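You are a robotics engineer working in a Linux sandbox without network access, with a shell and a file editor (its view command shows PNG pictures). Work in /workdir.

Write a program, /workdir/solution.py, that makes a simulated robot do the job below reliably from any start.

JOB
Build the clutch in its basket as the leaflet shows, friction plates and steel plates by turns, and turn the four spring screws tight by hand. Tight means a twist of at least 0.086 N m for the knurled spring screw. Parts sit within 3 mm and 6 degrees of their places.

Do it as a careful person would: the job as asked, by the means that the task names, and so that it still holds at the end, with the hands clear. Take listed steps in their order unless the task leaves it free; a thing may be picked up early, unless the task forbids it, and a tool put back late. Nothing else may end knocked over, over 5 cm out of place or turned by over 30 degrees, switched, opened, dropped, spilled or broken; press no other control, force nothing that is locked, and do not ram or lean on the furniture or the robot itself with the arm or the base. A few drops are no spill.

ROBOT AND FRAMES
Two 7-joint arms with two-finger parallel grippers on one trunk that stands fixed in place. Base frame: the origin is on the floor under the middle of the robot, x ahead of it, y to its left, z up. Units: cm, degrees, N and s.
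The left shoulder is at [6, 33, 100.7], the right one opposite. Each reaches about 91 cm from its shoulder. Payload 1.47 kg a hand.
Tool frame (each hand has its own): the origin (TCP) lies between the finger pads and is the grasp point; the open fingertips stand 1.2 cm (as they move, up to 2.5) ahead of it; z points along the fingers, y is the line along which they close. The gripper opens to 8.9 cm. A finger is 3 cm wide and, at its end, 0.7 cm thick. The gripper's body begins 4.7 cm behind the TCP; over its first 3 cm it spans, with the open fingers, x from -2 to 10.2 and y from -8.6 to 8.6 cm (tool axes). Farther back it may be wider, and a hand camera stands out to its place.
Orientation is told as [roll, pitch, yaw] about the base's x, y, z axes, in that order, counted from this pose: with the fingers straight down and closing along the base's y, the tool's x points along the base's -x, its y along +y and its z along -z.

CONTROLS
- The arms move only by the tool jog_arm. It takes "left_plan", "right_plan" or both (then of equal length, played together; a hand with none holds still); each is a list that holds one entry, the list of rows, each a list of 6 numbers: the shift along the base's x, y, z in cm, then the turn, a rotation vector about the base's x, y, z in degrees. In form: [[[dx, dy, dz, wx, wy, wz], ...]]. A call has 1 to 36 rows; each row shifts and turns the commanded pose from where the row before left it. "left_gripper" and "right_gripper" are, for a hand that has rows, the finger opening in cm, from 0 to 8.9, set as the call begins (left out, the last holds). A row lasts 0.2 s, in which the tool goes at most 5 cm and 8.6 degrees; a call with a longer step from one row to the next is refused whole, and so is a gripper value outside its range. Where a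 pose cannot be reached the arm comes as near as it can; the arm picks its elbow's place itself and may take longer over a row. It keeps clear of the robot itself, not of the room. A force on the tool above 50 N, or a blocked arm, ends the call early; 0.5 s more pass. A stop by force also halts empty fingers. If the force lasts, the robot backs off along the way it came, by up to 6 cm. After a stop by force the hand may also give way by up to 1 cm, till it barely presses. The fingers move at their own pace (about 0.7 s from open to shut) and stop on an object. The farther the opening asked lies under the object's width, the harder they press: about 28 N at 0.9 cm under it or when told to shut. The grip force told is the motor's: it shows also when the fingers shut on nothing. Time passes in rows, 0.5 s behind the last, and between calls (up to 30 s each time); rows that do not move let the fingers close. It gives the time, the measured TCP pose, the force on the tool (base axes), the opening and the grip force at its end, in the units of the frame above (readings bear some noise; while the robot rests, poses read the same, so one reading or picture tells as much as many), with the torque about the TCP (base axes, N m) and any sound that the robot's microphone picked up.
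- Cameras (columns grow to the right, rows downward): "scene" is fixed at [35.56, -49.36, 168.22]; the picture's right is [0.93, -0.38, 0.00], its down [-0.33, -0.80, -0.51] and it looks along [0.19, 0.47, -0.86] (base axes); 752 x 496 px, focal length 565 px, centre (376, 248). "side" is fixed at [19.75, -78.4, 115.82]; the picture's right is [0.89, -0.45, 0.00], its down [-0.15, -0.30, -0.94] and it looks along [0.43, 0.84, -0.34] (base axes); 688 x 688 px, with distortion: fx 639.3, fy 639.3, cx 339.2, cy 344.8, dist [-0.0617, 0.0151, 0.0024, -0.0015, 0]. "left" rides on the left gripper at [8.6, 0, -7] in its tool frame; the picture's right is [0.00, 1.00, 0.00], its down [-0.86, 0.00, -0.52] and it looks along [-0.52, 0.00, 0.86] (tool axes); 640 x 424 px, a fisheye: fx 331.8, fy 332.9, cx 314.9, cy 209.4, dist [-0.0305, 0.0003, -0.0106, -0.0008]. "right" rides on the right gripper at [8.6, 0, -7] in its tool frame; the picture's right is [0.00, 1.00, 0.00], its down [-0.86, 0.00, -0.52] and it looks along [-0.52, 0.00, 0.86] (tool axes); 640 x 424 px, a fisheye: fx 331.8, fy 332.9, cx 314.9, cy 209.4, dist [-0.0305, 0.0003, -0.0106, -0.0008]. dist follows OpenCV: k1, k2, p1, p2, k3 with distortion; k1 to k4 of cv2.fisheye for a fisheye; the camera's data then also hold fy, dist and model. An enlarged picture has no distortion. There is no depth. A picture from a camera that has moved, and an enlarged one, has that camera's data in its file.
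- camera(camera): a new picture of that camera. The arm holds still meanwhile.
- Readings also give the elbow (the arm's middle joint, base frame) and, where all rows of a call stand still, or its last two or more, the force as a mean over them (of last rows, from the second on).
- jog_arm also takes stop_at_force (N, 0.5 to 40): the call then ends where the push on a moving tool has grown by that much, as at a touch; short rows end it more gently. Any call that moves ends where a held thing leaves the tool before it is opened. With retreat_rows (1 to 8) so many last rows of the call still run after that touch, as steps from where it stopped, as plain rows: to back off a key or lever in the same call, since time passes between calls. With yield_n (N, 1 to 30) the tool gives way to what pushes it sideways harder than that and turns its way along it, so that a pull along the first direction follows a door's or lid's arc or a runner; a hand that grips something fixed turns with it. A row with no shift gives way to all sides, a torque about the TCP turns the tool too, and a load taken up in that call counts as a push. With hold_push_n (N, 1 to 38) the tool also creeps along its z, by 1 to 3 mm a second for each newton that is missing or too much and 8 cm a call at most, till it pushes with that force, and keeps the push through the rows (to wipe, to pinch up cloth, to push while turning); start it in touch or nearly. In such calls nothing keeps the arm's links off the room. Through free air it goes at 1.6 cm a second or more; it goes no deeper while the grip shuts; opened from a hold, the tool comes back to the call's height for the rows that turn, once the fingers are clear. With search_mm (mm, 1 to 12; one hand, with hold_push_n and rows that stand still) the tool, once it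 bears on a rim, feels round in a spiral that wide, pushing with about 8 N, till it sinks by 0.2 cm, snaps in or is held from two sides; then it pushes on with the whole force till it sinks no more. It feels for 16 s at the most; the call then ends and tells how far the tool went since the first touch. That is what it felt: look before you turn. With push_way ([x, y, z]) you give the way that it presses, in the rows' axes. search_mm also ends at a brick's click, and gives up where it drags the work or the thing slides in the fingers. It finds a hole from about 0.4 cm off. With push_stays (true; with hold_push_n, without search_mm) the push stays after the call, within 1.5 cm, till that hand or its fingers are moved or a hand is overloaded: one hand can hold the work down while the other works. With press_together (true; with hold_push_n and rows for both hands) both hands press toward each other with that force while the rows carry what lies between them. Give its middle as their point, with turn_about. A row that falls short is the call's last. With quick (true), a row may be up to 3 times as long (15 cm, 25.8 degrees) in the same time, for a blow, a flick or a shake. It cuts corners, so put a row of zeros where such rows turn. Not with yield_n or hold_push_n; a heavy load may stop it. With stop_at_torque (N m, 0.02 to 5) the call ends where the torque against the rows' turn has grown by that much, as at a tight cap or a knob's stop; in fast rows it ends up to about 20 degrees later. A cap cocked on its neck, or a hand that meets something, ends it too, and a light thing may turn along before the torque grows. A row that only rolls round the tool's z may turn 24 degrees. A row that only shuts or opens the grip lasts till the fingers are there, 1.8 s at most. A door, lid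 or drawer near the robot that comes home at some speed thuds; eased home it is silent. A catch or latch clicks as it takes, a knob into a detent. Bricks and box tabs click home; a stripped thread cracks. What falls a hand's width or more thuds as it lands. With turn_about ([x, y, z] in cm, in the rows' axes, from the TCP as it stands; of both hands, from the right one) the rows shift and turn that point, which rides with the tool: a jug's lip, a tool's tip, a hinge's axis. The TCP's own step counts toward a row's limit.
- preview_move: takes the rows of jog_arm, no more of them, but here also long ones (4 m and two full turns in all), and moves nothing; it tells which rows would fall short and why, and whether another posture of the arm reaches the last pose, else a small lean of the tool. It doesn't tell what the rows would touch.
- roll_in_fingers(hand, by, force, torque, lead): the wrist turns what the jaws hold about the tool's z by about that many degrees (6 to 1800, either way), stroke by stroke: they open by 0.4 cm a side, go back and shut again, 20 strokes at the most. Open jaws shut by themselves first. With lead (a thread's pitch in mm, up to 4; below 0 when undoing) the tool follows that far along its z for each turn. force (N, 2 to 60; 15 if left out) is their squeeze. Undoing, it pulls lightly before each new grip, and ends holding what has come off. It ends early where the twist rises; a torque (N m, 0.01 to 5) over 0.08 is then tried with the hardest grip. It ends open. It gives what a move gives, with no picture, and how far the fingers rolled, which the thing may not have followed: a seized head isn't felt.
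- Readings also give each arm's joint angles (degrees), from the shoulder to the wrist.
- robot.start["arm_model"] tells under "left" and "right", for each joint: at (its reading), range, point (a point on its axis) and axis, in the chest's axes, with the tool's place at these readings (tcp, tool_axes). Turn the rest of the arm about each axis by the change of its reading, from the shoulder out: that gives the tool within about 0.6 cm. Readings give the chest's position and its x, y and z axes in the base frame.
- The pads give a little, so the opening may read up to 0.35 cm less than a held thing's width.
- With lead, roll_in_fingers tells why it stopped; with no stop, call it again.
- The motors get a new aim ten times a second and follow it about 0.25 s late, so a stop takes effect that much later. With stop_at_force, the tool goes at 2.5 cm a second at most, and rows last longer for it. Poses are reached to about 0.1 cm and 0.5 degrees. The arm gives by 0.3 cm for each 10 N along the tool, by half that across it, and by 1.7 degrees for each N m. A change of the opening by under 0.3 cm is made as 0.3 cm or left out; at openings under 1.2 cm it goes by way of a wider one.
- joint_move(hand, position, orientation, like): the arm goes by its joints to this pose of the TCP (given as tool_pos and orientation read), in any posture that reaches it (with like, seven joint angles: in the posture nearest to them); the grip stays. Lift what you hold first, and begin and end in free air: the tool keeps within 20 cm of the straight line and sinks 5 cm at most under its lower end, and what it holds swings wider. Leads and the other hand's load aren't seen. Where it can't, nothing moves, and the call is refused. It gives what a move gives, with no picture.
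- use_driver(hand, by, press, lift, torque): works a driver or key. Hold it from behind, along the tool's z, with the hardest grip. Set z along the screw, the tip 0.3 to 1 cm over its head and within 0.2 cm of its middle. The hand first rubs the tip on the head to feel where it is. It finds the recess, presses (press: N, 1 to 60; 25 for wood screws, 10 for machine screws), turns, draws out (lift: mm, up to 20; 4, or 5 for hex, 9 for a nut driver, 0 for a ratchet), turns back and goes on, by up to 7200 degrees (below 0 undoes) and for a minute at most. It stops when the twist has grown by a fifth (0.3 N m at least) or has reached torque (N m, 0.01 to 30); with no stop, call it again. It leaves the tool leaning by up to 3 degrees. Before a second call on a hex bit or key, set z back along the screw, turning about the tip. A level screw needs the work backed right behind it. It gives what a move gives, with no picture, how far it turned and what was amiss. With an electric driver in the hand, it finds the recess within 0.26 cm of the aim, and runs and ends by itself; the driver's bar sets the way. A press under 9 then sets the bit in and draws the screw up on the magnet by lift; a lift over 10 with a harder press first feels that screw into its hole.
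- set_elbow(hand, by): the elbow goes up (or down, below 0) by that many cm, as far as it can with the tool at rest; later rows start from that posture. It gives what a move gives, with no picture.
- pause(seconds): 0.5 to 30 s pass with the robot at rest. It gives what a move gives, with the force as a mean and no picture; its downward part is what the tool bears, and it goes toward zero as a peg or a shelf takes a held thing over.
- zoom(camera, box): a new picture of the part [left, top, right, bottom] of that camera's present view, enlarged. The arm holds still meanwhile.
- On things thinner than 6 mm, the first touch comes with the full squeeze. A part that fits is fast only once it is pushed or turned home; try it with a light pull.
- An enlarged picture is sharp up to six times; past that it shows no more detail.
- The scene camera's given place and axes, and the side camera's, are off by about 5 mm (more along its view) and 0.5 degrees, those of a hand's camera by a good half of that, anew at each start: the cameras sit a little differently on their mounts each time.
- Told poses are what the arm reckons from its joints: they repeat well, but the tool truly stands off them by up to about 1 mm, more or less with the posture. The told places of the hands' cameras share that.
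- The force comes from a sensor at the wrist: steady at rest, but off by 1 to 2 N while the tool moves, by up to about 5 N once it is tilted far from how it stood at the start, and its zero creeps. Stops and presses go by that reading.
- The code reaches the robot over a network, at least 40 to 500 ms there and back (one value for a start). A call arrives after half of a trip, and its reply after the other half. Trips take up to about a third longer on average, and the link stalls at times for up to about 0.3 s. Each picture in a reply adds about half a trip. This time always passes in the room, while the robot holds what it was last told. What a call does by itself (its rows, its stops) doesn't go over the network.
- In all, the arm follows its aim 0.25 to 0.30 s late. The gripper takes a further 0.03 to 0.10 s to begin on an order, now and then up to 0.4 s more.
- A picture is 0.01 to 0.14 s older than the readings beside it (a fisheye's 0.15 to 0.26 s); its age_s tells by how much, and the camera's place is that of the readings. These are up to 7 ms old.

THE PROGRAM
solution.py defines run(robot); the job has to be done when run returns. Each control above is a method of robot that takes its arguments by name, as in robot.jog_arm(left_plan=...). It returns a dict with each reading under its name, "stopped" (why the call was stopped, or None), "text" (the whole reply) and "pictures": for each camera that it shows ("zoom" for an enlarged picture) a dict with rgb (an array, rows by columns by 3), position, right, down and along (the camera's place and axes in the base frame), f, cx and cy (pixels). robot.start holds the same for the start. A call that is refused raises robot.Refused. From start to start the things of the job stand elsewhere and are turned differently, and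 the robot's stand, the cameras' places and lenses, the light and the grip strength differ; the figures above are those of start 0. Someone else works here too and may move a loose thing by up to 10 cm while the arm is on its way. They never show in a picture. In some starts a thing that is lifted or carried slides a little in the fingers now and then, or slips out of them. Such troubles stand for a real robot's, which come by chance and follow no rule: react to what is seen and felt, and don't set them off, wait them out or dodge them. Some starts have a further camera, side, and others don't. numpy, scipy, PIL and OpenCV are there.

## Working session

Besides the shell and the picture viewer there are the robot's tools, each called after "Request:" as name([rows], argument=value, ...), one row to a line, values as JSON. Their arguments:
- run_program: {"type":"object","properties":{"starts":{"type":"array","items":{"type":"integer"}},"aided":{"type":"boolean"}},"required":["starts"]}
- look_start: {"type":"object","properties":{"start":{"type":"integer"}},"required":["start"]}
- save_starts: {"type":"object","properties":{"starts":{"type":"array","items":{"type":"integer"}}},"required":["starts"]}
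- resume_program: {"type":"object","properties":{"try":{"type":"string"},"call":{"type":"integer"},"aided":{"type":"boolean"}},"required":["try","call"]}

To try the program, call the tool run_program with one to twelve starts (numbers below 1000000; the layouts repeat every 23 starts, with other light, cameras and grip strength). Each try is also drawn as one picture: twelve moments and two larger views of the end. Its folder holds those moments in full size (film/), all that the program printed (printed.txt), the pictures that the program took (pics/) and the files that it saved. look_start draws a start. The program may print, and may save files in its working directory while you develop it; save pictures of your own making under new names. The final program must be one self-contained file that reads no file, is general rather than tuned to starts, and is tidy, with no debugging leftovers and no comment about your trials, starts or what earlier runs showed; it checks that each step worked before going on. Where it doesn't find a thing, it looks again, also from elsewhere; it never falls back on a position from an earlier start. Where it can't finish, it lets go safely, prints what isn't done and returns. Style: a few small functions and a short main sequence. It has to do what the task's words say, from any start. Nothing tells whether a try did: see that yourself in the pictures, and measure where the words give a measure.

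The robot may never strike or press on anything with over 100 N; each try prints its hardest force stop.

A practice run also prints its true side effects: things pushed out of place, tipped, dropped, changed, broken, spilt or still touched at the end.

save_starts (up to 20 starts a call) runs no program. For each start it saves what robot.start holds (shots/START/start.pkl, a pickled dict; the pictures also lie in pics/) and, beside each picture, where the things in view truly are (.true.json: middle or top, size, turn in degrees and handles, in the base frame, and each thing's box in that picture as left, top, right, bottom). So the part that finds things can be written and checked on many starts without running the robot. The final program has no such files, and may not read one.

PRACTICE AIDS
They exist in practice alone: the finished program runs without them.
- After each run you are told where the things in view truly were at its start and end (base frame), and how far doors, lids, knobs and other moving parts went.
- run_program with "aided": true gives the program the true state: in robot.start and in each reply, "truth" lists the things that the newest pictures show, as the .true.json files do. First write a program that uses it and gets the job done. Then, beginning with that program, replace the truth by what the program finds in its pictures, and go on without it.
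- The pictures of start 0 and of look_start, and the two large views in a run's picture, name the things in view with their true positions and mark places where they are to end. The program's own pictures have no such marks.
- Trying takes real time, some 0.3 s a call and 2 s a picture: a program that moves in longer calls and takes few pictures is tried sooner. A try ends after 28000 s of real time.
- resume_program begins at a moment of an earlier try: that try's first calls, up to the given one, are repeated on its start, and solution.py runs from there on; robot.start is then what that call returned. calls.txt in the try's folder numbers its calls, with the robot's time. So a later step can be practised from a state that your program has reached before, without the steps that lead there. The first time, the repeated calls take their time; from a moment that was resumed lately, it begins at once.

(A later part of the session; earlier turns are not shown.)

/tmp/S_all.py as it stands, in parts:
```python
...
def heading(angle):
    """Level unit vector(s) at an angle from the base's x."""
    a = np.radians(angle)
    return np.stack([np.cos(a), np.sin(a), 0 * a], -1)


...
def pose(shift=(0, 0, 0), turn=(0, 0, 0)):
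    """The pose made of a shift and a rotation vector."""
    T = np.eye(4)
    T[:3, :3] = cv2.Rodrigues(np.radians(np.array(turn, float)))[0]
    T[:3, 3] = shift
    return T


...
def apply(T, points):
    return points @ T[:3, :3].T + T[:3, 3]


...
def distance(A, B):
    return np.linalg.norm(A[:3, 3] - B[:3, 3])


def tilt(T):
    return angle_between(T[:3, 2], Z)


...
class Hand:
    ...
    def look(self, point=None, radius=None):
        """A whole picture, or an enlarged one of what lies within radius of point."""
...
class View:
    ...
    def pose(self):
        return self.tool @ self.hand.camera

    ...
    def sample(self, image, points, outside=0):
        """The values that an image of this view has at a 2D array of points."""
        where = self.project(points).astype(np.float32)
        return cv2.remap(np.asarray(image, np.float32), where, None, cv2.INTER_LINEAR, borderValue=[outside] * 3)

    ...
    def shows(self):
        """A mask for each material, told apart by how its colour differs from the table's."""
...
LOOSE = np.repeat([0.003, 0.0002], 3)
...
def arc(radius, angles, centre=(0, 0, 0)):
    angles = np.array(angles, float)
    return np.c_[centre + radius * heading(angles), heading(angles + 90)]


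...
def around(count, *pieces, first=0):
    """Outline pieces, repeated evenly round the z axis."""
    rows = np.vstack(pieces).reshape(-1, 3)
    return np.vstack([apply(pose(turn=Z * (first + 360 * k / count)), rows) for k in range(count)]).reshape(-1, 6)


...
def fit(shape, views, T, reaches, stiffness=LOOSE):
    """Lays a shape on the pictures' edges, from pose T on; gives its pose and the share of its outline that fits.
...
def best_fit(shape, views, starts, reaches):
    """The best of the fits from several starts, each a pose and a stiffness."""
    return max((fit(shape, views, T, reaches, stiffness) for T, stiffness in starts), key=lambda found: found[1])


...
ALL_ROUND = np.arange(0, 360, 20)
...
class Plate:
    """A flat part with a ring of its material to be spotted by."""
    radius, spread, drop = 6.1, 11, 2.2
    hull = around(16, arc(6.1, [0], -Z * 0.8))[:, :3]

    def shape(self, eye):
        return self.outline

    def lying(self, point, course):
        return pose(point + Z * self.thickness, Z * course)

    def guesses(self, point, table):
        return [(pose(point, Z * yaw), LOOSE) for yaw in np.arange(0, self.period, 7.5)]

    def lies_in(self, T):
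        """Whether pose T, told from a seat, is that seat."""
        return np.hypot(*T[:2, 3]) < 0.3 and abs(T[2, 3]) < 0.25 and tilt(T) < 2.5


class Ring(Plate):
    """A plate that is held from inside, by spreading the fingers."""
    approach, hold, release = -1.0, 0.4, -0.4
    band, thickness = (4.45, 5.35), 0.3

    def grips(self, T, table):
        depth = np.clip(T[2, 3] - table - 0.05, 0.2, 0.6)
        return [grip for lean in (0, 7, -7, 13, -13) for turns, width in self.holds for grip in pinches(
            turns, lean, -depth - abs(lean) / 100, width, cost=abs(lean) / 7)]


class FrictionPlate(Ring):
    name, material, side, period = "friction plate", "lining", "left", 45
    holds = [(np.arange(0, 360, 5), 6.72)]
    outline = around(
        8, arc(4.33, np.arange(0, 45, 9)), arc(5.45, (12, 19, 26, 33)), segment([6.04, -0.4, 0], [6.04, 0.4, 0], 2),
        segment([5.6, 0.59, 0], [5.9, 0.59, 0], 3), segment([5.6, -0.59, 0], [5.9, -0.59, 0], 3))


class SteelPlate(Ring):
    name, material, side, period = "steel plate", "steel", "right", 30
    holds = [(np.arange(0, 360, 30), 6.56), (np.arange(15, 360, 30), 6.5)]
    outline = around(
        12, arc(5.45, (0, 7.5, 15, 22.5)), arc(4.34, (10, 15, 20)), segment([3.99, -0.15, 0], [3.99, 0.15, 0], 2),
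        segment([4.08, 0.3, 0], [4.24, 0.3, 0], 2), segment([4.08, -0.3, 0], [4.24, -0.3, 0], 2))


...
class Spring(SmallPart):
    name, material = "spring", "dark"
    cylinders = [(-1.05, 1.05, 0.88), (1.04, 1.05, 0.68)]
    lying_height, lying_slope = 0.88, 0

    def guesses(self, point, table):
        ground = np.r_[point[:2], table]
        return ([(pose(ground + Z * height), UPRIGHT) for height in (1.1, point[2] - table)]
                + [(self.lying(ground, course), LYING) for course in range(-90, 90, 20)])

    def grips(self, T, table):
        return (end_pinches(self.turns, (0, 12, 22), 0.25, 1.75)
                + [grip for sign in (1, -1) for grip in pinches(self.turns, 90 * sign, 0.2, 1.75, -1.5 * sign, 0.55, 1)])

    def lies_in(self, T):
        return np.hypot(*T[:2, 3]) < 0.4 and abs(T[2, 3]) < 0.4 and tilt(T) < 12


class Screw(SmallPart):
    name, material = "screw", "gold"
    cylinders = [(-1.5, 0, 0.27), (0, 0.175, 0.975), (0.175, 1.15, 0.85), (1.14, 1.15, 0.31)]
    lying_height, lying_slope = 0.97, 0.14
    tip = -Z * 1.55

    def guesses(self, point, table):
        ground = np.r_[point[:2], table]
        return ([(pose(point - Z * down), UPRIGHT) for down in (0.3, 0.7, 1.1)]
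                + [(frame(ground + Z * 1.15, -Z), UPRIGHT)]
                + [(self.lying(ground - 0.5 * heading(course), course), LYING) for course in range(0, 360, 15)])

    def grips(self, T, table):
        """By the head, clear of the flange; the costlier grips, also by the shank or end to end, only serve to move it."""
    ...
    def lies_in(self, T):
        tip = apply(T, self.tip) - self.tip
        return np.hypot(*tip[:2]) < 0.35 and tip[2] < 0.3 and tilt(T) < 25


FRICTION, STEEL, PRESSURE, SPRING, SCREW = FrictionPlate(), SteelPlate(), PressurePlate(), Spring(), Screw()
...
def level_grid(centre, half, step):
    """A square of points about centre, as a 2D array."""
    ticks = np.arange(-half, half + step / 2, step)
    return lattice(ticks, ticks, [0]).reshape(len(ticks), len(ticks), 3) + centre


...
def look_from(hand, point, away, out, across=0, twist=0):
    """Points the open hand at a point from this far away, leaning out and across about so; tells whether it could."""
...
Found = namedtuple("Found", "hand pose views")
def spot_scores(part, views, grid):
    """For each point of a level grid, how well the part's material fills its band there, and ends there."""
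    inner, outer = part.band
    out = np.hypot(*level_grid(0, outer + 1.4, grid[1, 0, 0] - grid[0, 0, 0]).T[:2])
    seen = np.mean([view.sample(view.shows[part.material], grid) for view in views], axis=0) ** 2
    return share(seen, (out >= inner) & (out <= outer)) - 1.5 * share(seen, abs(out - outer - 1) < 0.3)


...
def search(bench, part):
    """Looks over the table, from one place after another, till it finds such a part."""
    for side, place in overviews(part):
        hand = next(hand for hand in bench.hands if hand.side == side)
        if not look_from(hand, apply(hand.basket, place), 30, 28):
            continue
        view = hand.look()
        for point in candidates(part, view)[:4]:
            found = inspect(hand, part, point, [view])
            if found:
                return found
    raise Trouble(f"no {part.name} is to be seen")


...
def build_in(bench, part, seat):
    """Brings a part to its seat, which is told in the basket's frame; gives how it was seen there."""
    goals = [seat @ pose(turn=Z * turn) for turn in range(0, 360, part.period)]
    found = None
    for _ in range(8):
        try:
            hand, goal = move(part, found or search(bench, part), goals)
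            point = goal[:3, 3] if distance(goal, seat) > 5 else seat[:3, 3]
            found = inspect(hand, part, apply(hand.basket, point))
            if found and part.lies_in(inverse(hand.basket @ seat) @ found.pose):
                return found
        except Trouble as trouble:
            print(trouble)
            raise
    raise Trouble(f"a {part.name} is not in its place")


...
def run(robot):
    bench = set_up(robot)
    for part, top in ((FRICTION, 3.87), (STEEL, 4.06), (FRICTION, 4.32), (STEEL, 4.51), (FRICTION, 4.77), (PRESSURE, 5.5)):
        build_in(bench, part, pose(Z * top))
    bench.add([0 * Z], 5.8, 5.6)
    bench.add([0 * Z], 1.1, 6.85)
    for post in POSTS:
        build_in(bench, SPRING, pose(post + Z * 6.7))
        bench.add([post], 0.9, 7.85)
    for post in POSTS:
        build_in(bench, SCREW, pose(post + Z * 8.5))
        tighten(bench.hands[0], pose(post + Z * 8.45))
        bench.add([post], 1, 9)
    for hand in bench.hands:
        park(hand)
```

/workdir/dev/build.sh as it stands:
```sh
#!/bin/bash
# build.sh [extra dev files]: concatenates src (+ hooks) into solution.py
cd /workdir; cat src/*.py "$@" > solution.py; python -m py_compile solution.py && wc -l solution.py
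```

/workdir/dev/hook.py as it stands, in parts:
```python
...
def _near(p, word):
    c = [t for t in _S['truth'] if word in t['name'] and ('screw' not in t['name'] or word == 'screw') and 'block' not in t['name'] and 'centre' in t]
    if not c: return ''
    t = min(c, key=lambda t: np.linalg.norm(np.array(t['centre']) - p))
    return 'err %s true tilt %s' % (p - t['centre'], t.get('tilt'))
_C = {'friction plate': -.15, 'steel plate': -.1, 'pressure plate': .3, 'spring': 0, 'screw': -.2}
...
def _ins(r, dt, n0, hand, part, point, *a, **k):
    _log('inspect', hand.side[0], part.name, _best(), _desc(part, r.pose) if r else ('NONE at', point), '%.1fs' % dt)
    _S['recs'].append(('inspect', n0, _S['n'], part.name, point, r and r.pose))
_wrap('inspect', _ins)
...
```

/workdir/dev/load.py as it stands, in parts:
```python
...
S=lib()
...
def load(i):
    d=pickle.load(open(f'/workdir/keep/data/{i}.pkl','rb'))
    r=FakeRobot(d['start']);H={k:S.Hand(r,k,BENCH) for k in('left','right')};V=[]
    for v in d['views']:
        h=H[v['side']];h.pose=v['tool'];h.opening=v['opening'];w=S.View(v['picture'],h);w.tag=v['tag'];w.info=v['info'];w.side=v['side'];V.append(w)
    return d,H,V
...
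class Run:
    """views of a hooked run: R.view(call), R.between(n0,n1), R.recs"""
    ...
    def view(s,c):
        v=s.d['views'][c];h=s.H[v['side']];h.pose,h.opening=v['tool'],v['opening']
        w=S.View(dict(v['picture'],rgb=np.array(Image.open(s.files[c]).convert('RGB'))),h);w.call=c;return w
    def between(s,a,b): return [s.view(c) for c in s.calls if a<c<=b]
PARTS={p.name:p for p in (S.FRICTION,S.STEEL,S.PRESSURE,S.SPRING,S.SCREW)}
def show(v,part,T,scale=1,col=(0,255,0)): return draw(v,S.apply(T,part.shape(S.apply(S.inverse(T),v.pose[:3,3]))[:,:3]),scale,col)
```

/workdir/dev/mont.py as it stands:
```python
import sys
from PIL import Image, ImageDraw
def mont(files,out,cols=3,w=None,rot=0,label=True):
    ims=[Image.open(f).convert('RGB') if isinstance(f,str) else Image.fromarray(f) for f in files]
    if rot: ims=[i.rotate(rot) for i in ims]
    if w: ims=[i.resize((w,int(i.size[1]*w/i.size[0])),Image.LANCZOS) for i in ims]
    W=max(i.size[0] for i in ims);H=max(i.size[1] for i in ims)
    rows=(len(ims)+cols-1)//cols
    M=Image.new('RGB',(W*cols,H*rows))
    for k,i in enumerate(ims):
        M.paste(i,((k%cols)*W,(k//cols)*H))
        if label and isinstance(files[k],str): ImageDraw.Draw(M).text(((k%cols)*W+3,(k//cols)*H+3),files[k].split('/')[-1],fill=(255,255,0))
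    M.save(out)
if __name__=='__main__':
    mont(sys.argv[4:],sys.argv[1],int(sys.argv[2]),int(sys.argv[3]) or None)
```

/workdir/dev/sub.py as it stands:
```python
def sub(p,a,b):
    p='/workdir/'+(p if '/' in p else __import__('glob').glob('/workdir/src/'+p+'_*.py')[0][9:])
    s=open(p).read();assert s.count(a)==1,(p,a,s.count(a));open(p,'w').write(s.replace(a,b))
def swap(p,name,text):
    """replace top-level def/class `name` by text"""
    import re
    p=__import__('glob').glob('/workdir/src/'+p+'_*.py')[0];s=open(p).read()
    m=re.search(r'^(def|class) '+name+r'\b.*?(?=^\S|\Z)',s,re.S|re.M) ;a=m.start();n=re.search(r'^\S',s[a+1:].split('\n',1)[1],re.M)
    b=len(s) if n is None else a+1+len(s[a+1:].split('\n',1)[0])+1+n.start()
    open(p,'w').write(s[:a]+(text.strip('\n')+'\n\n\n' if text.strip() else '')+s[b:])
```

View /tmp/v/a.png

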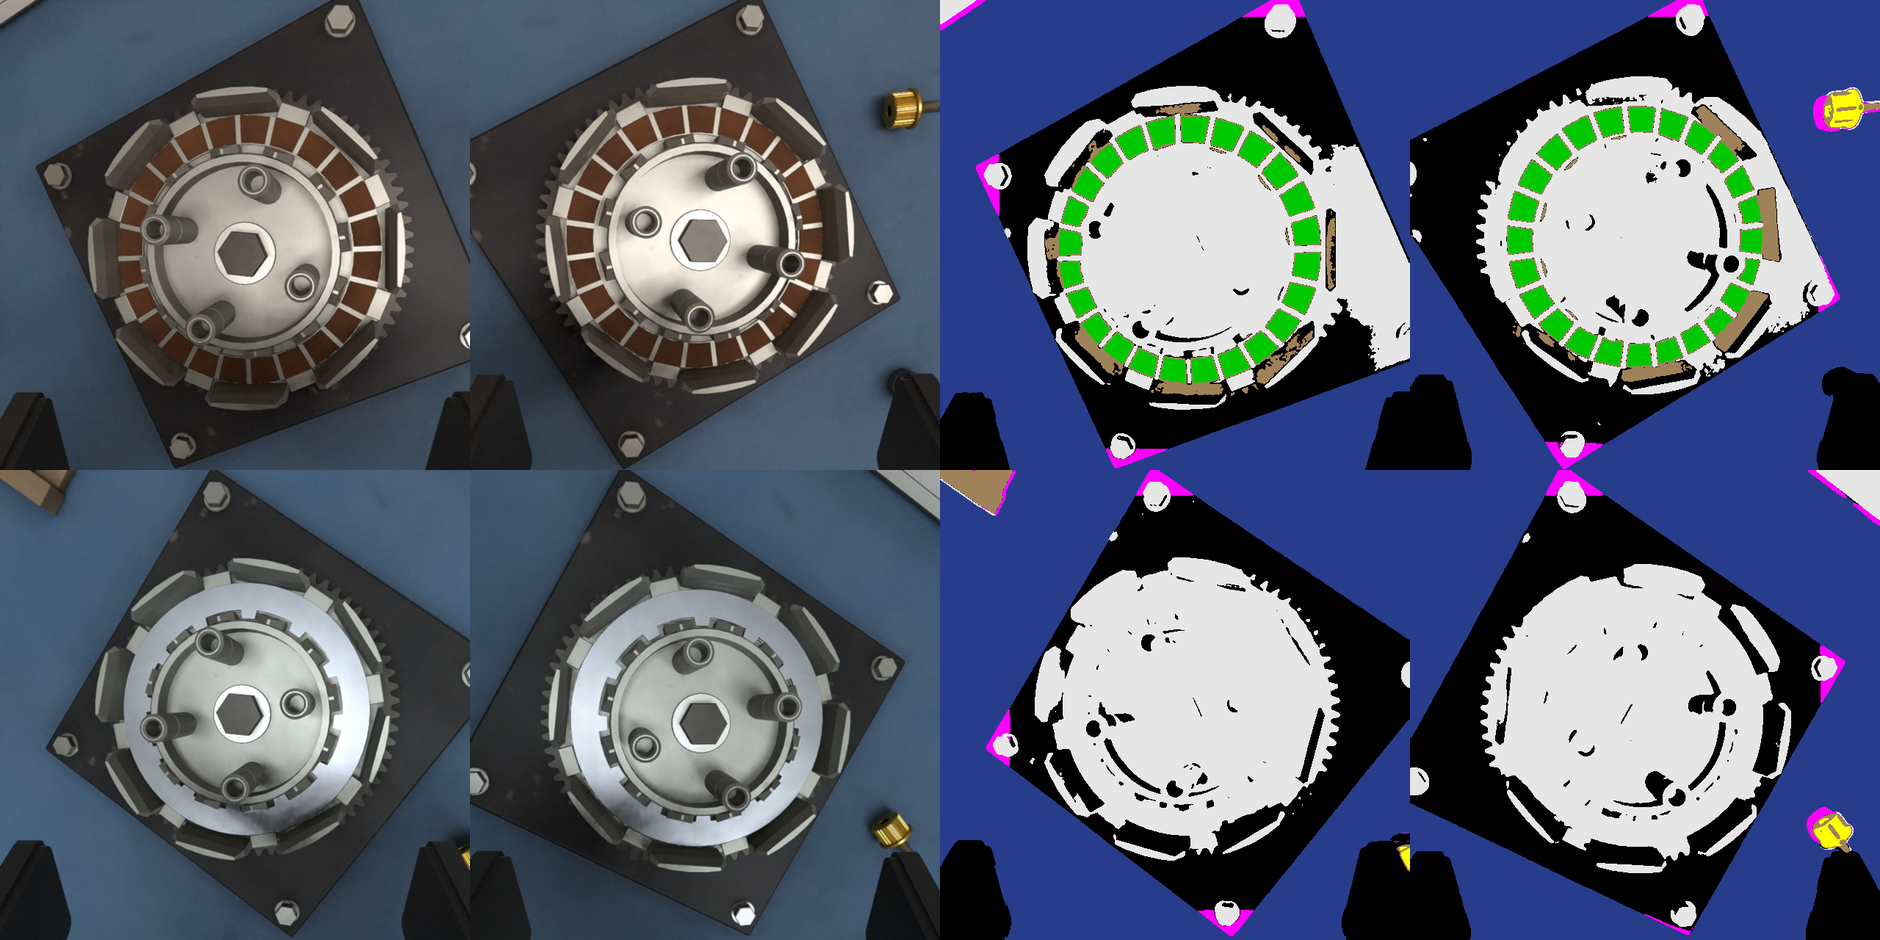

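```bash
cd /workdir/dev; python - <<'E'
from sub import *
swap('h','inspect','''
def showing(part, views, T):
    """The share of a part's face at pose T that shows its material."""
    return np.mean([view.sample(view.shows[part.material], apply(T, part.face)[None]) for view in views])


def close_views(hand, part, point):
    return [hand.look(point, part.radius + 2.5) for across in (part.spread, -part.spread)
            if look_from(hand, point, 11, 24, across)]


def make_out(part, views, point, starts=()):
    """The pose of the part that close views show near a point, or None."""
    grids = np.array([level_grid(point + Z * height, part.radius + 3.5, 0.12) for height in np.arange(-1, 2.6, 0.25)])
    scores = np.array([spot_scores(part, views, grid) for grid in grids]) * (np.hypot(*(grids - point).T[:2]).T < 2.2)
    if scores.max() > 0.15:
        starts = [*starts, *part.guesses(grids.reshape(-1, 3)[scores.argmax()], views[0].hand.basket[2, 3])]
    if starts:
        T, quality = best_fit(part.shape, views, starts, (0.4, 0.3, 0.2, 0.12, 0.08))
        return T if quality > 0.45 and showing(part, views, T) > 0.4 else None


def inspect(hand, part, point, starts=(), overviews=()):
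    """Looks closely from two sides for the part near a point; gives what it found, or None."""
    views = close_views(hand, part, point)
    T = make_out(part, views, point, starts) if views else None
    return None if T is None else Found(hand, T, views + list(overviews))
''')
sub('h','inspect(hand, part, point, [view])','inspect(hand, part, point, overviews=[view])')
sub('e','''    hull = around(16, arc(6.1, [0], -Z * 0.8))[:, :3]
''','''    hull, face = arc(6.1, ALL_ROUND, -Z * 0.8)[:, :3], arc(4.9, range(0, 360, 7))[:, :3]
''')
sub('e','''    def lies_in(self, T):
        """Whether''','''    def landings(self):
        """Poses, told from its seat, in which it may come to rest there: home, caught all round or on one side."""
        caught = [pose(Z * up, Z * self.period * turn) for up in (0.9, 1.8) for turn in (-0.25, 0, 0.25, 0.5)]
        return [np.eye(4)] + caught + [pose(Z * 0.6, 7 * heading(way)) for way in range(0, 360, 45)]

    def lies_in(self, T):
        """Whether''')
sub('e','''    def lying(self, point, course):
        """The pose in which''','''    def landings(self):
        leaning = [pose(self.foot, 13 * heading(way)) @ pose(-self.foot) for way in range(0, 360, 60)]
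        return [pose(Z * up) for up in (0, -0.6, 0.6)] + leaning

    def lying(self, point, course):
        """The pose in which''')
sub('e','''    lying_height, lying_slope = 0.88, 0
''','''    face, foot = np.vstack([arc(0.78, ALL_ROUND, Z * height)[:, :3] for height in (-0.8, 1)]), -Z
    lying_height, lying_slope = 0.88, 0
''')
sub('e','''    tip = -Z * 1.55
''','''    face, foot = np.vstack([arc(0.7, ALL_ROUND, Z * height)[:, :3] for height in (0.3, 0.7)]), -Z * 1.55
''')
sub('e','tip = apply(T, self.tip) - self.tip','tip = apply(T, self.foot) - self.foot')
sub('e','depth = np.clip(T[2, 3] - table - 0.05, 0.2, 0.6)','depth = min(T[2, 3] - table - 0.05, self.thickness + 0.25)')
sub('e','    band, thickness = (4.45, 5.35), 0.3\n','    band = 4.45, 5.35\n')
sub('e','''side, period = "friction plate", "lining", "left", 45''','''side, period, thickness = "friction plate", "lining", "left", 45, 0.3''')
sub('e','''side, period = "steel plate", "steel", "right", 30''','''side, period, thickness = "steel plate", "steel", "right", 30, 0.13''')
sub('j','(STEEL, 4.06)','(STEEL, 4.0)');sub('j','(STEEL, 4.51)','(STEEL, 4.45)')
sub('j','''            point = goal[:3, 3] if distance(goal, seat) > 5 else seat[:3, 3]
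            found = inspect(hand, part, apply(hand.basket, point))
''','''            T = hand.basket @ (goal if distance(goal, seat) > 5 else seat)
            found = inspect(hand, part, T[:3, 3], [(T @ landing, LOOSE) for landing in part.landings()])
            if not found and part is SPRING: return
''')
sub('dev/hook.py',"part.name, point, r and r.pose))","part.name, point, r and r.pose, a, k.get('starts')))")
E
python - <<'E'
from load import *
R=Run('019_start0')
for rec,z in zip([r for r in R.recs if r[0]=='inspect' and abs(r[4][1]-4)<1],(3.87,4.0,4.2)):
    V=R.between(rec[1],rec[2]);p=PARTS[rec[3]];T=V[0].hand.basket@S.pose(S.Z*z)
    F=[S.fit(p.shape,V,T@l,(.4,.3,.2,.12,.08)) for l in p.landings()]
    print([(round(float(q),2),round(float(t[2,3]-T[2,3]),2),round(float(S.tilt(t)),1)) for t,q in sorted(F,key=lambda f:-f[1])][:8],S.showing(p,V,T),S.showing(S.STEEL,V,T))
E
cd ..; dev/build.sh dev/hook.py
```

```text
[(0.78, -0.01, 0.2), (0.77, -0.01, 0.2), (0.77, -0.01, 0.2), (0.77, -0.01, 0.2), (0.77, -0.01, 0.2), (0.77, -0.01, 0.2), (0.77, -0.01, 0.1), (0.77, -0.01, 0.1)] 0.7653621 0.16582783
[(0.9, 0.15, 0.4), (0.9, 0.15, 0.4), (0.89, 0.15, 0.4), (0.89, 0.15, 0.4), (0.89, 0.15, 0.4), (0.89, 0.15, 0.4), (0.89, 0.15, 0.4), (0.89, 0.15, 0.4)] 1.0 1.0
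[(0.87, 0.09, 0.4), (0.87, 0.09, 0.4), (0.87, 0.09, 0.4), (0.87, 0.09, 0.4), (0.87, 0.09, 0.4), (0.87, 0.09, 0.4), (0.87, 0.09, 0.4), (0.87, 0.09, 0.4)] 1.0 1.0
1035 solution.py
```

Request:
run_program(starts=[0], aided=true)

```text
start 0: the program ran to its end; ended at 1295 s after 431 calls; force stops 0; side effects: cl screw1 is still touched; picture: runs/020_start0/film.png
truly, at the start (base frame, cm): brown friction plate middle [54.0, 25.2, 75.5], turned -90.0 degrees; plain steel plate middle [53.5, -17.6, 75.5], turned -80.0 degrees; brown friction plate middle [54.0, 40.6, 75.5], turned -72.0 degrees; plain steel plate middle [53.4, -32.6, 75.5], turned -58.0 degrees; brown friction plate middle [69.5, 25.2, 75.5], turned -54.0 degrees; red pressure plate middle [65.3, 47.3, 75.9], turned 125.0 degrees; clutch spring middle [50.9, -2.7, 75.1], turned -34.0 degrees; clutch spring middle [64.1, -22.2, 75.1], turned 165.0 degrees; clutch spring middle [66.3, -27.8, 75.1], turned 68.0 degrees; clutch spring middle [63.6, -33.6, 75.1], turned -62.0 degrees; knurled spring screw middle [64.0, -9.2, 75.0], turned 67.0 degrees; knurled spring screw middle [74.3, -19.3, 76.0], turned -89.0 degrees; knurled spring screw middle [82.6, -24.8, 75.0], turned 51.0 degrees; knurled spring screw middle [84.9, -20.3, 75.0], turned -17.0 degrees; wooden plate rest middle [53.4, -25.1, 74.7], turned -91.0 degrees; wooden plate rest middle [54.0, 32.9, 74.7], turned -90.0 degrees
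truly, at the end (base frame, cm): brown friction plate middle [64.0, 3.9, 78.2], turned -90.0 degrees; plain steel plate middle [64.1, 4.0, 78.0], turned -60.0 degrees; brown friction plate middle [63.9, 4.1, 78.6], turned -90.0 degrees; plain steel plate middle [64.0, 4.0, 78.4], turned -61.0 degrees; brown friction plate middle [64.0, 4.0, 77.7], turned -45.0 degrees; red pressure plate middle [63.9, 4.0, 79.8], turned 90.0 degrees; clutch spring middle [62.2, 2.1, 80.7], turned -53.0 degrees; clutch spring middle [66.0, 2.1, 80.7], turned 180.0 degrees; clutch spring middle [62.0, 6.0, 80.7], turned 89.0 degrees; clutch spring middle [65.9, 6.0, 80.7], turned -64.0 degrees; knurled spring screw middle [64.0, -9.3, 79.4], turned 40.0 degrees; knurled spring screw middle [69.6, 11.9, 75.8], turned -152.0 degrees; knurled spring screw middle [65.9, 5.9, 81.6], turned -167.0 degrees; knurled spring screw middle [62.1, 5.9, 81.6], turned 70.0 degrees; drilled screw block middle [74.4, -21.5, 75.1], turned -88.0 degrees; wooden plate rest middle [53.4, -25.1, 74.7], turned -91.0 degrees
a pose is out of reach
~~~^^^^^^^^^^^^^^^^^^^^^^^^^^^^^^^^^^^^^^^^^^^^^^^^^^^^^^^^^^^^^^^^^^^^^^^^
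  File "solution.py", line 681, in travel
    swing(hand, T, opening, load)
    ~~~~~^^^^^^^^^^^^^^^^^^^^^^^^
  File "solution.py", line 1004, in g
    try: r = f(*a, **k)
             ~^^^^^^^^^
  File "solution.py", line 655, in swing
    raise Trouble("a pose is out of reach")
<run_path>.Trouble: a pose is out of reach
```

```bash
cd /workdir
cut -c1-175 runs/020_start0/log.txt | sed -n '/candidates pressure/,$p' | grep -v '^ ' | sed 's/true tilt/tt/; s/moved/mv/' | head -120
```

```text
[159 359s] candidates pressure plate [[65.0, 47.0]]
[164 368s] inspect l pressure plate q1.00 [65.27 47.3  75.8 ] tilt 10 err [-0.03  0.   -0.1 ] tt 9 0.8s
[164 368s] plan l cost 0.6 crowd 10.6 w2.20 lean 12 goal [0.   0.   6.23] 0.1s
[167 373s]   refit q0.84 mv [ 0.01 -0.02  0.03  0.07  0.04  0.53] [65.28 47.28 75.83] tilt 10 err [-0.02 -0.02 -0.07] tt 9
[168 377s]   lower off 0.08 F [-0.5 -0.5 -0.1] j [-25.  32.  10. 111.  20.  22. -43.]
[171 381s]   refit q0.74 mv [-0.01 -0.04 -0.03  0.01  0.1  -0.51] [65.29 47.23 80.31] tilt 10 err [-0.01  0.03 -0.09] tt 9
[173 386s]   refit q0.80 mv [-0.    0.    0.01 -0.13 -0.03  0.12] [64.07  4.02 85.02] tilt 0 err [ 0.07  0.02 -0.08] tt 0
[175 392s]   lower off 0.06 F [-0.3 -0.7 -1.3] j [ 15.  36.  13.  94.  -6.  39. -15.]
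[181 403s] inspect l pressure plate q0.93 [64.01  3.96 79.79] tilt 0 err [ 0.01  0.06 -0.01] tt 0 1.5s
[184 412s] candidates spring [[64.0, -33.0], [66.0, -28.0], [64.0, -22.0], [51.0, -2.0], [71.0, -5.0]]
[190 425s] inspect r spring q0.73 [ 63.61 -33.62  75.16] tilt 0 err [ 0.01 -0.02  0.06] tt 0 0.7s
[190 425s] plan r cost 0.6 crowd 0.0 w1.75 lean 12 goal [1.91 1.91 6.7 ] 4.0s
[192 433s]   refit q0.93 mv [ 0.01 -0.01 -0.15  0.08  0.25 34.01] [ 63.62 -33.63  75.01] tilt 0 err [ 0.02 -0.03 -0.09] tt 0
[193 438s]   lower off 0.04 F [-0.2 -0.4 -0.1] j [-11.  30.  10. 113.   4.  28. -37.]
[196 442s]   refit q0.76 mv [-0.08 -0.01 -0.01 -1.46  2.03  1.06] [ 63.61 -33.7   79.52] tilt 3 err [ 0.01  0.   -0.08] tt 0
[198 446s]   refit q0.59 mv [ 0.15  0.08  0.33 -1.47  0.96  0.56] [66.06  5.99 85.51] tilt 2 err [0.06 0.09 0.21] tt 3
[200 452s]   lower off 0.30 F [-1.1 -0.9  2.5] j [27. 46.  8. 78. -8. 42. 10.]
[207 465s] inspect r spring q0.75 ('NONE at', array([65.9 ,  5.91, 80.73])) 0.6s
[209 470s] candidates spring [[66.0, -28.0], [64.0, -22.0], [51.0, -2.0], [84.0, -20.0], [71.0, -5.0]]
[214 480s] inspect r spring q0.75 [ 66.29 -27.74  75.12] tilt 0 err [-0.01  0.06  0.02] tt 0 0.6s
[214 480s] plan r cost 0.6 crowd 0.0 w1.75 lean 12 goal [-1.91  1.91  6.7 ] 5.8s
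[216 490s]   refit q0.91 mv [-0.12  0.04 -0.24 -0.24  0.11 -0.22] [ 66.16 -27.7   74.88] tilt 0 err [-0.14  0.1  -0.22] tt 0
[217 494s]   lower off 0.03 F [ 0.  -0.3  0. ] j [ 13.  34.  -8. 108.   8.  27.  -2.]
[220 498s]   refit q0.75 mv [-0.22  0.03 -0.33 -0.05  1.17 -1.29] [ 65.88 -27.75  78.98] tilt 1 err [-0.42 -0.05 -0.52] tt 0
[222 502s]   refit q0.68 mv [0.08 0.07 0.14 1.37 0.07 1.47] [62.22  6.04 85.38] tilt 1 err [-0.18 -0.06 -0.42] tt 1
[224 507s]    jog_arm ["stopped in row 6 (right hand): the force on the tool changed by as much as was asked; the commanded pose now lies on the row's line, as far along as th
[224 507s]   lower off 1.45 F [-0.3 -0.3  0.3] j [35. 40.  0. 83. -3. 45.  8.]
[230 518s] inspect r spring q0.71 ('NONE at', array([62.08,  5.91, 80.73])) 0.5s
[232 523s] candidates spring [[64.0, -22.0], [51.0, -2.0], [84.0, -20.0], [71.0, -5.0]]
[237 533s] inspect r spring q0.74 [ 64.07 -22.18  75.13] tilt 0 err [-0.03  0.02  0.03] tt 0 0.7s
[237 533s] plan r cost 0.6 crowd 0.0 w1.75 lean 12 goal [ 1.91 -1.91  6.7 ] 6.5s
[239 544s]   refit q0.82 mv [-0.01 -0.01 -0.1  -0.09  0.02  0.08] [ 64.06 -22.19  75.03] tilt 0 err [-0.04  0.01 -0.07] tt 0
[240 549s]   lower off 0.08 F [-0.2  0.1  0.1] j [ 20.  31. -10. 112.  12.  25. -10.]
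[243 553s]   refit q0.64 mv [-0.14 -0.04 -0.16 -0.62  2.05  1.24] [ 63.94 -22.17  79.34] tilt 2 err [-0.16  0.03 -0.26] tt 0
[245 556s]   refit q0.69 mv [ 0.11  0.02  0.29 -1.59  4.93  1.33] [65.96  2.07 85.46] tilt 5 err [ 0.06 -0.03 -0.14] tt 3
[247 563s]   lower off 0.10 F [ 0.  -0.1  1.6] j [35. 39. -5. 91.  3. 31.  2.]
[253 574s] inspect r spring q0.67 ('NONE at', array([65.9 ,  2.09, 80.73])) 0.5s
[256 579s] candidates spring [[51.0, -2.0], [71.0, -5.0], [84.0, -20.0], [82.0, -26.0], [67.0, 18.0]]
[261 590s] inspect r spring q0.70 [50.86 -2.72 75.1 ] tilt 0 err [-0.04 -0.02 -0.  ] tt 0 0.6s
[261 590s] plan r cost 0.0 crowd 0.0 w1.75 lean 0 goal [-1.91 -1.91  6.7 ] 4.3s
[263 599s]   refit q0.94 mv [ 0.02 -0.   -0.01 -0.12  0.25  7.75] [50.88 -2.72 75.09] tilt 0 err [-0.02 -0.02 -0.01] tt 0
[264 603s]   lower off 0.02 F [ 0.  -0.2 -0.3] j [ 42.  29.  -9. 111.   7.  40. -13.]
[267 607s]   refit q0.75 mv [-0.11 -0.12 -0.06  1.33 -1.35  1.18] [50.78 -2.85 79.48] tilt 2 err [-0.12 -0.05 -0.02] tt 0
[269 611s]   refit q0.71 mv [-0.05 -0.02 -0.06 -0.    0.58 -2.05] [62.01  2.07 85.16] tilt 1 err [-0.19 -0.13 -0.14] tt 2
[271 615s]    jog_arm ["stopped in row 7 (right hand): the force on the tool changed by as much as was asked; the commanded pose now lies on the row's line, as far along as th
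[271 615s]   lower off 1.57 F [-0.5 -0.4 -0.1] j [ 39.  48. -12.  67.   9.  68.  -3.]
[278 628s] inspect r spring q0.72 ('NONE at', array([62.09,  2.09, 80.73])) 0.5s
[281 633s] candidates screw [[74.0, -19.0], [85.0, -21.0], [82.0, -24.0], [64.0, -9.0]]
[286 644s] inspect r screw q0.72 [ 74.28 -19.27  76.1 ] tilt 0 err [-0.02  0.03  0.1 ] tt 0 1.3s
[286 644s] plan r cost 0.6 crowd 0.0 w1.68 lean 12 goal [1.91 1.91 8.5 ] 1.6s
[288 650s]   refit q0.73 mv [ 0.13  0.01  0.22 -0.03 -0.07  2.07] [ 74.41 -19.25  76.32] tilt 0 err [0.11 0.05 0.32] tt 0
[289 654s]   lower off 0.05 F [-0.3 -0.3 -0.2] j [ 7. 48.  6. 79. -7. 41.  4.]
[292 659s]   refit q0.78 mv [-0.35 -0.08 -0.65 -0.6  -1.28  0.68] [ 74.   -19.36  80.18] tilt 1 err [-0.2  -0.06 -0.32] tt 0
[294 662s]   refit q0.61 mv [0.73 0.39 1.17 2.88 0.44 6.03] [66.59  6.31 87.99] tilt 3 err [0.49 0.31 0.79] tt 2
[296 667s]    jog_arm ["stopped in row 7 (right hand): the force on the tool changed by as much as was asked; the commanded pose now lies on the row's line, as far along as th
[296 667s]   lower off 1.59 F [-0.1 -0.1  0.3] j [ 29.  48.   8.  66. -12.  57.  16.]
[303 680s] inspect r screw q0.55 ('NONE at', array([65.9 ,  5.91, 82.53])) 0.5s
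[305 684s] candidates screw [[82.0, -24.0], [85.0, -21.0], [64.0, -9.0]]
[310 694s] inspect r screw q0.70 [ 82.56 -24.85  75.06] tilt 97 err [-0.04 -0.05  0.06] tt 98 1.1s
[310 694s] plan r cost 5.5 crowd 0.0 w2.70 lean 90 goal [  3.3  -28.66   0.97] 0.1s
[312 698s]   refit q0.74 mv [-0.06  0.01 -0.31 -0.07  1.03 -0.11] [ 82.5  -24.85  74.75] tilt 97 err [-0.1  -0.05 -0.25] tt 98
[313 702s]   lower off 0.11 F [ 0.7 -0.3  1.2] j [10. 58. -4. 72. -2. 24. -5.]
[316 706s]   refit q0.93 mv [-0.06  0.06  0.06  2.48 -1.87 -0.37] [ 82.43 -24.9   79.22] tilt 95 err [-0.07 -0.1  -0.18] tt 98
[319 713s]   refit q0.95 mv [ 0.01 -0.02  0.06  1.91  0.07  0.01] [ 67.06 -24.66  79.57] tilt 98 err [-0.04  0.04 -0.23] tt 100
[321 719s]   lower off 0.05 F [-0.4 -0.4 -0.2] j [ 34.  58. -27.  69.  -5.  70.  98.]
[328 736s] inspect r screw q0.76 [ 67.12 -25.06  74.98] tilt 95 err [ 0.02  0.04 -0.02] tt 99 1.9s
[328 736s] plan r cost 1.0 crowd 0.0 w1.68 lean 90 goal [1.91 1.91 8.5 ] 0.2s
[330 742s]   refit q0.67 mv [-0.01 -0.02  0.1   3.5   0.92 -0.1 ] [ 67.11 -25.09  75.07] tilt 95 err [0.01 0.01 0.07] tt 99
[331 746s]   lower off 0.04 F [-0.1 -0.2 -0.2] j [ 5. 51.  0. 73.  5. 61. -8.]
[334 750s]   refit q0.63 mv [-0.09 -0.03 -0.06 -5.98  2.37  0.  ] [ 67.01 -25.13  79.55] tilt 98 err [-0.09 -0.03  0.05] tt 99
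[337 758s]   refit q0.42 mv [ -0.1    0.01   0.13  -1.3   -2.9  -14.32] [65.84  5.97 86.99] tilt 3 err [-0.16  0.07  0.09] tt 2
[339 764s]    jog_arm ["stopped in row 11 (right hand): the force on the tool changed by as much as was asked; the commanded pose now lies on the row's line, as far along as t
[339 764s]   lower off 0.52 F [-0.2 -0.1  0.3] j [  59.   51.  -11.   94. -109.   69.  151.]
[346 781s] inspect r screw q0.75 [65.9   5.94 82.32] tilt 1 err [0.   0.04 0.12] tt 0 1.6s
[350 798s]   lower off 0.07 F [ 0.1 -0.3  0.5] j [ 14.  45.  15.  72. -12.  64. -14.]
[351 858s]    roll_in_fingers ['fingers rolled: 1060.0', 'strokes: 7']
[352 928s]    roll_in_fingers ['fingers rolled: 1070.0', 'strokes: 7']
[353 947s]    roll_in_fingers ['fingers rolled: 1.0', 'strokes: 2', 'stopped: the twist at the wrist rose to the torque asked for']
[354 958s]    roll_in_fingers ['fingers rolled: 1.0', 'strokes: 2', 'stopped: the twist at the wrist rose to the torque asked for']
[358 969s] candidates screw [[85.0, -21.0], [64.0, -9.0]]
[363 979s] inspect r screw q0.76 [ 84.94 -20.28  75.14] tilt 98 err [0.04 0.02 0.14] tt 98 1.5s
[363 979s] plan r cost 5.5 crowd 0.0 w2.70 lean 90 goal [  3.39 -32.86   0.97] 0.2s
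[365 984s]   refit q0.87 mv [ 0.02 -0.03  0.07 -2.48  6.48  1.08] [ 84.96 -20.3   75.21] tilt 98 err [ 0.06 -0.    0.21] tt 98
[366 988s]   lower off 0.06 F [ 0.1  0.2 -0.3] j [  1.  72.  14.  44.   1.  44. -15.]
[369 992s]   refit q0.98 mv [-0.11  0.04 -0.33  0.63  0.09  0.04] [ 84.9  -20.24  79.38] tilt 98 err [-0.1   0.06 -0.12] tt 98
[372 999s]   refit q0.93 mv [ 0.01  0.02  0.07 -0.44 -0.49  0.02] [ 67.22 -28.88  79.64] tilt 98 err [-0.08  0.02 -0.06] tt 98
[374 1003s]    jog_arm ['stopped in row 8 (right hand): the held thing left the tool; the commanded pose is now the measured one']
[374 1003s]   lower off 0.74 F [ 0.   0.5 -0.3] j [ -15.   52.   13.   74.   19.   69. -107.]
[381 1019s] inspect r screw q0.00 ('NONE at', array([ 67.4 , -28.86,  75.  ])) 0.5s
[383 1023s] candidates screw [[69.0, -26.0], [64.0, -9.0]]
[388 1033s] inspect r screw q0.73 [ 68.48 -25.38  75.04] tilt 98 err [-0.02  0.02  0.04] tt 99 1.4s
[388 1033s] plan r cost 1.0 crowd 5.1 w1.68 lean 90 goal [-1.91  1.91  8.5 ] 0.8s
[390 1039s]   refit q0.84 mv [-0.03  0.06 -0.07 -1.58  1.3   0.31] [ 68.45 -25.31  74.97] tilt 98 err [-0.05  0.09 -0.03] tt 99
[391 1043s]   lower off 0.05 F [ 0.   0.3 -0.3] j [ 12.  54. -13.  70.  18.  64.  31.]
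[394 1047s]   refit q0.57 mv [ 0.16 -0.18  0.23  5.49 -3.48 -1.76] [ 68.65 -25.53  79.59] tilt 98 err [ 0.05 -0.13  0.19] tt 100
[397 1056s]   refit q0.43 mv [ 0.    0.12 -0.14 -1.47  0.36 -3.69] [62.1   6.06 86.8 ] tilt 1 err [ 0.1  -0.04 -0.  ] tt 1
[399 1062s]   lower off 0.04 F [ 2.2  1.9 -0.8] j [  10.   60.    4.   81.   93.   86. -142.]
[407 1078s] inspect r screw q0.74 [62.09  5.88 82.24] tilt 1 err [-0.01 -0.02  0.04] tt 0 1.8s
[411 1095s]   lower off 0.05 F [0.4 0.3 0.2] j [ 19.  36.   9.  85.  -7.  59. -15.]
[412 1156s]    roll_in_fingers ['fingers rolled: 1060.0', 'strokes: 7']
[413 1224s]    roll_in_fingers ['fingers rolled: 1080.0', 'strokes: 7']
[414 1246s]    roll_in_fingers ['fingers rolled: 27.0', 'strokes: 2', 'stopped: the twist at the wrist rose to the torque asked for']
[415 1257s]    roll_in_fingers ['fingers rolled: 1.0', 'strokes: 2', 'stopped: the twist at the wrist rose to the torque asked for']
[420 1269s] candidates screw [[64.0, -9.0]]
[425 1280s] inspect r screw q0.73 [64.03 -9.28 75.06] tilt 98 err [ 0.03 -0.08  0.06] tt 99 1.7s
[425 1280s] plan r cost 1.0 crowd 0.0 w1.68 lean 90 goal [ 1.91 -1.91  8.5 ] 0.3s
[427 1286s]   refit q0.76 mv [-0.04 -0.08 -0.09  0.05  0.29  0.05] [63.99 -9.36 74.98] tilt 98 err [-0.01 -0.16 -0.02] tt 99
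[428 1290s]   lower off 0.07 F [0.1 0.1 0.2] j [ 27.  53.  -2.  69.  -3.  64. -41.]
[431 1294s]   refit q0.70 mv [ 0.27  0.39  0.37  8.94 19.4  -2.29] [64.17 -8.99 79.76] tilt 97 err [0.17 0.31 0.36] tt 98
[431 1294s] swing TROUBLE a pose is out of reach
[431 1294s] Traceback (most recent call last):
<run_path>.Trouble: a pose is out of reach
```

```bash
cd /workdir/dev; python - <<'E'
from load import *
from mont import mont
R=Run('020_start0');ims=[]
for c in (216,220,222,269,288,292,294,313+3,334,337,397,431):
    rec=[r for r in R.recs if r[0]=='refit' and r[2]==c][0];v=R.view(c)
    ims.append(show(v,PARTS[rec[3]],rec[5],.6))
for c in (207,278,346):
    rec=[r for r in R.recs if r[0]=='inspect' and r[2]==c][0]
    ims+=[(255*(v.rgb/255)**.7).astype('uint8') for v in R.between(rec[1],rec[2])]
mont(ims,'/tmp/v/a.png',6,320)
E
mkdir -p ../keep/runs; cp -r ../runs/020_start0 ../keep/runs/; du -sh ../runs/020_start0; df -h /workdir | tail -1
```

```text
66M	../runs/020_start0
/dev/vda        252G  2.7G   79G   4% /
```

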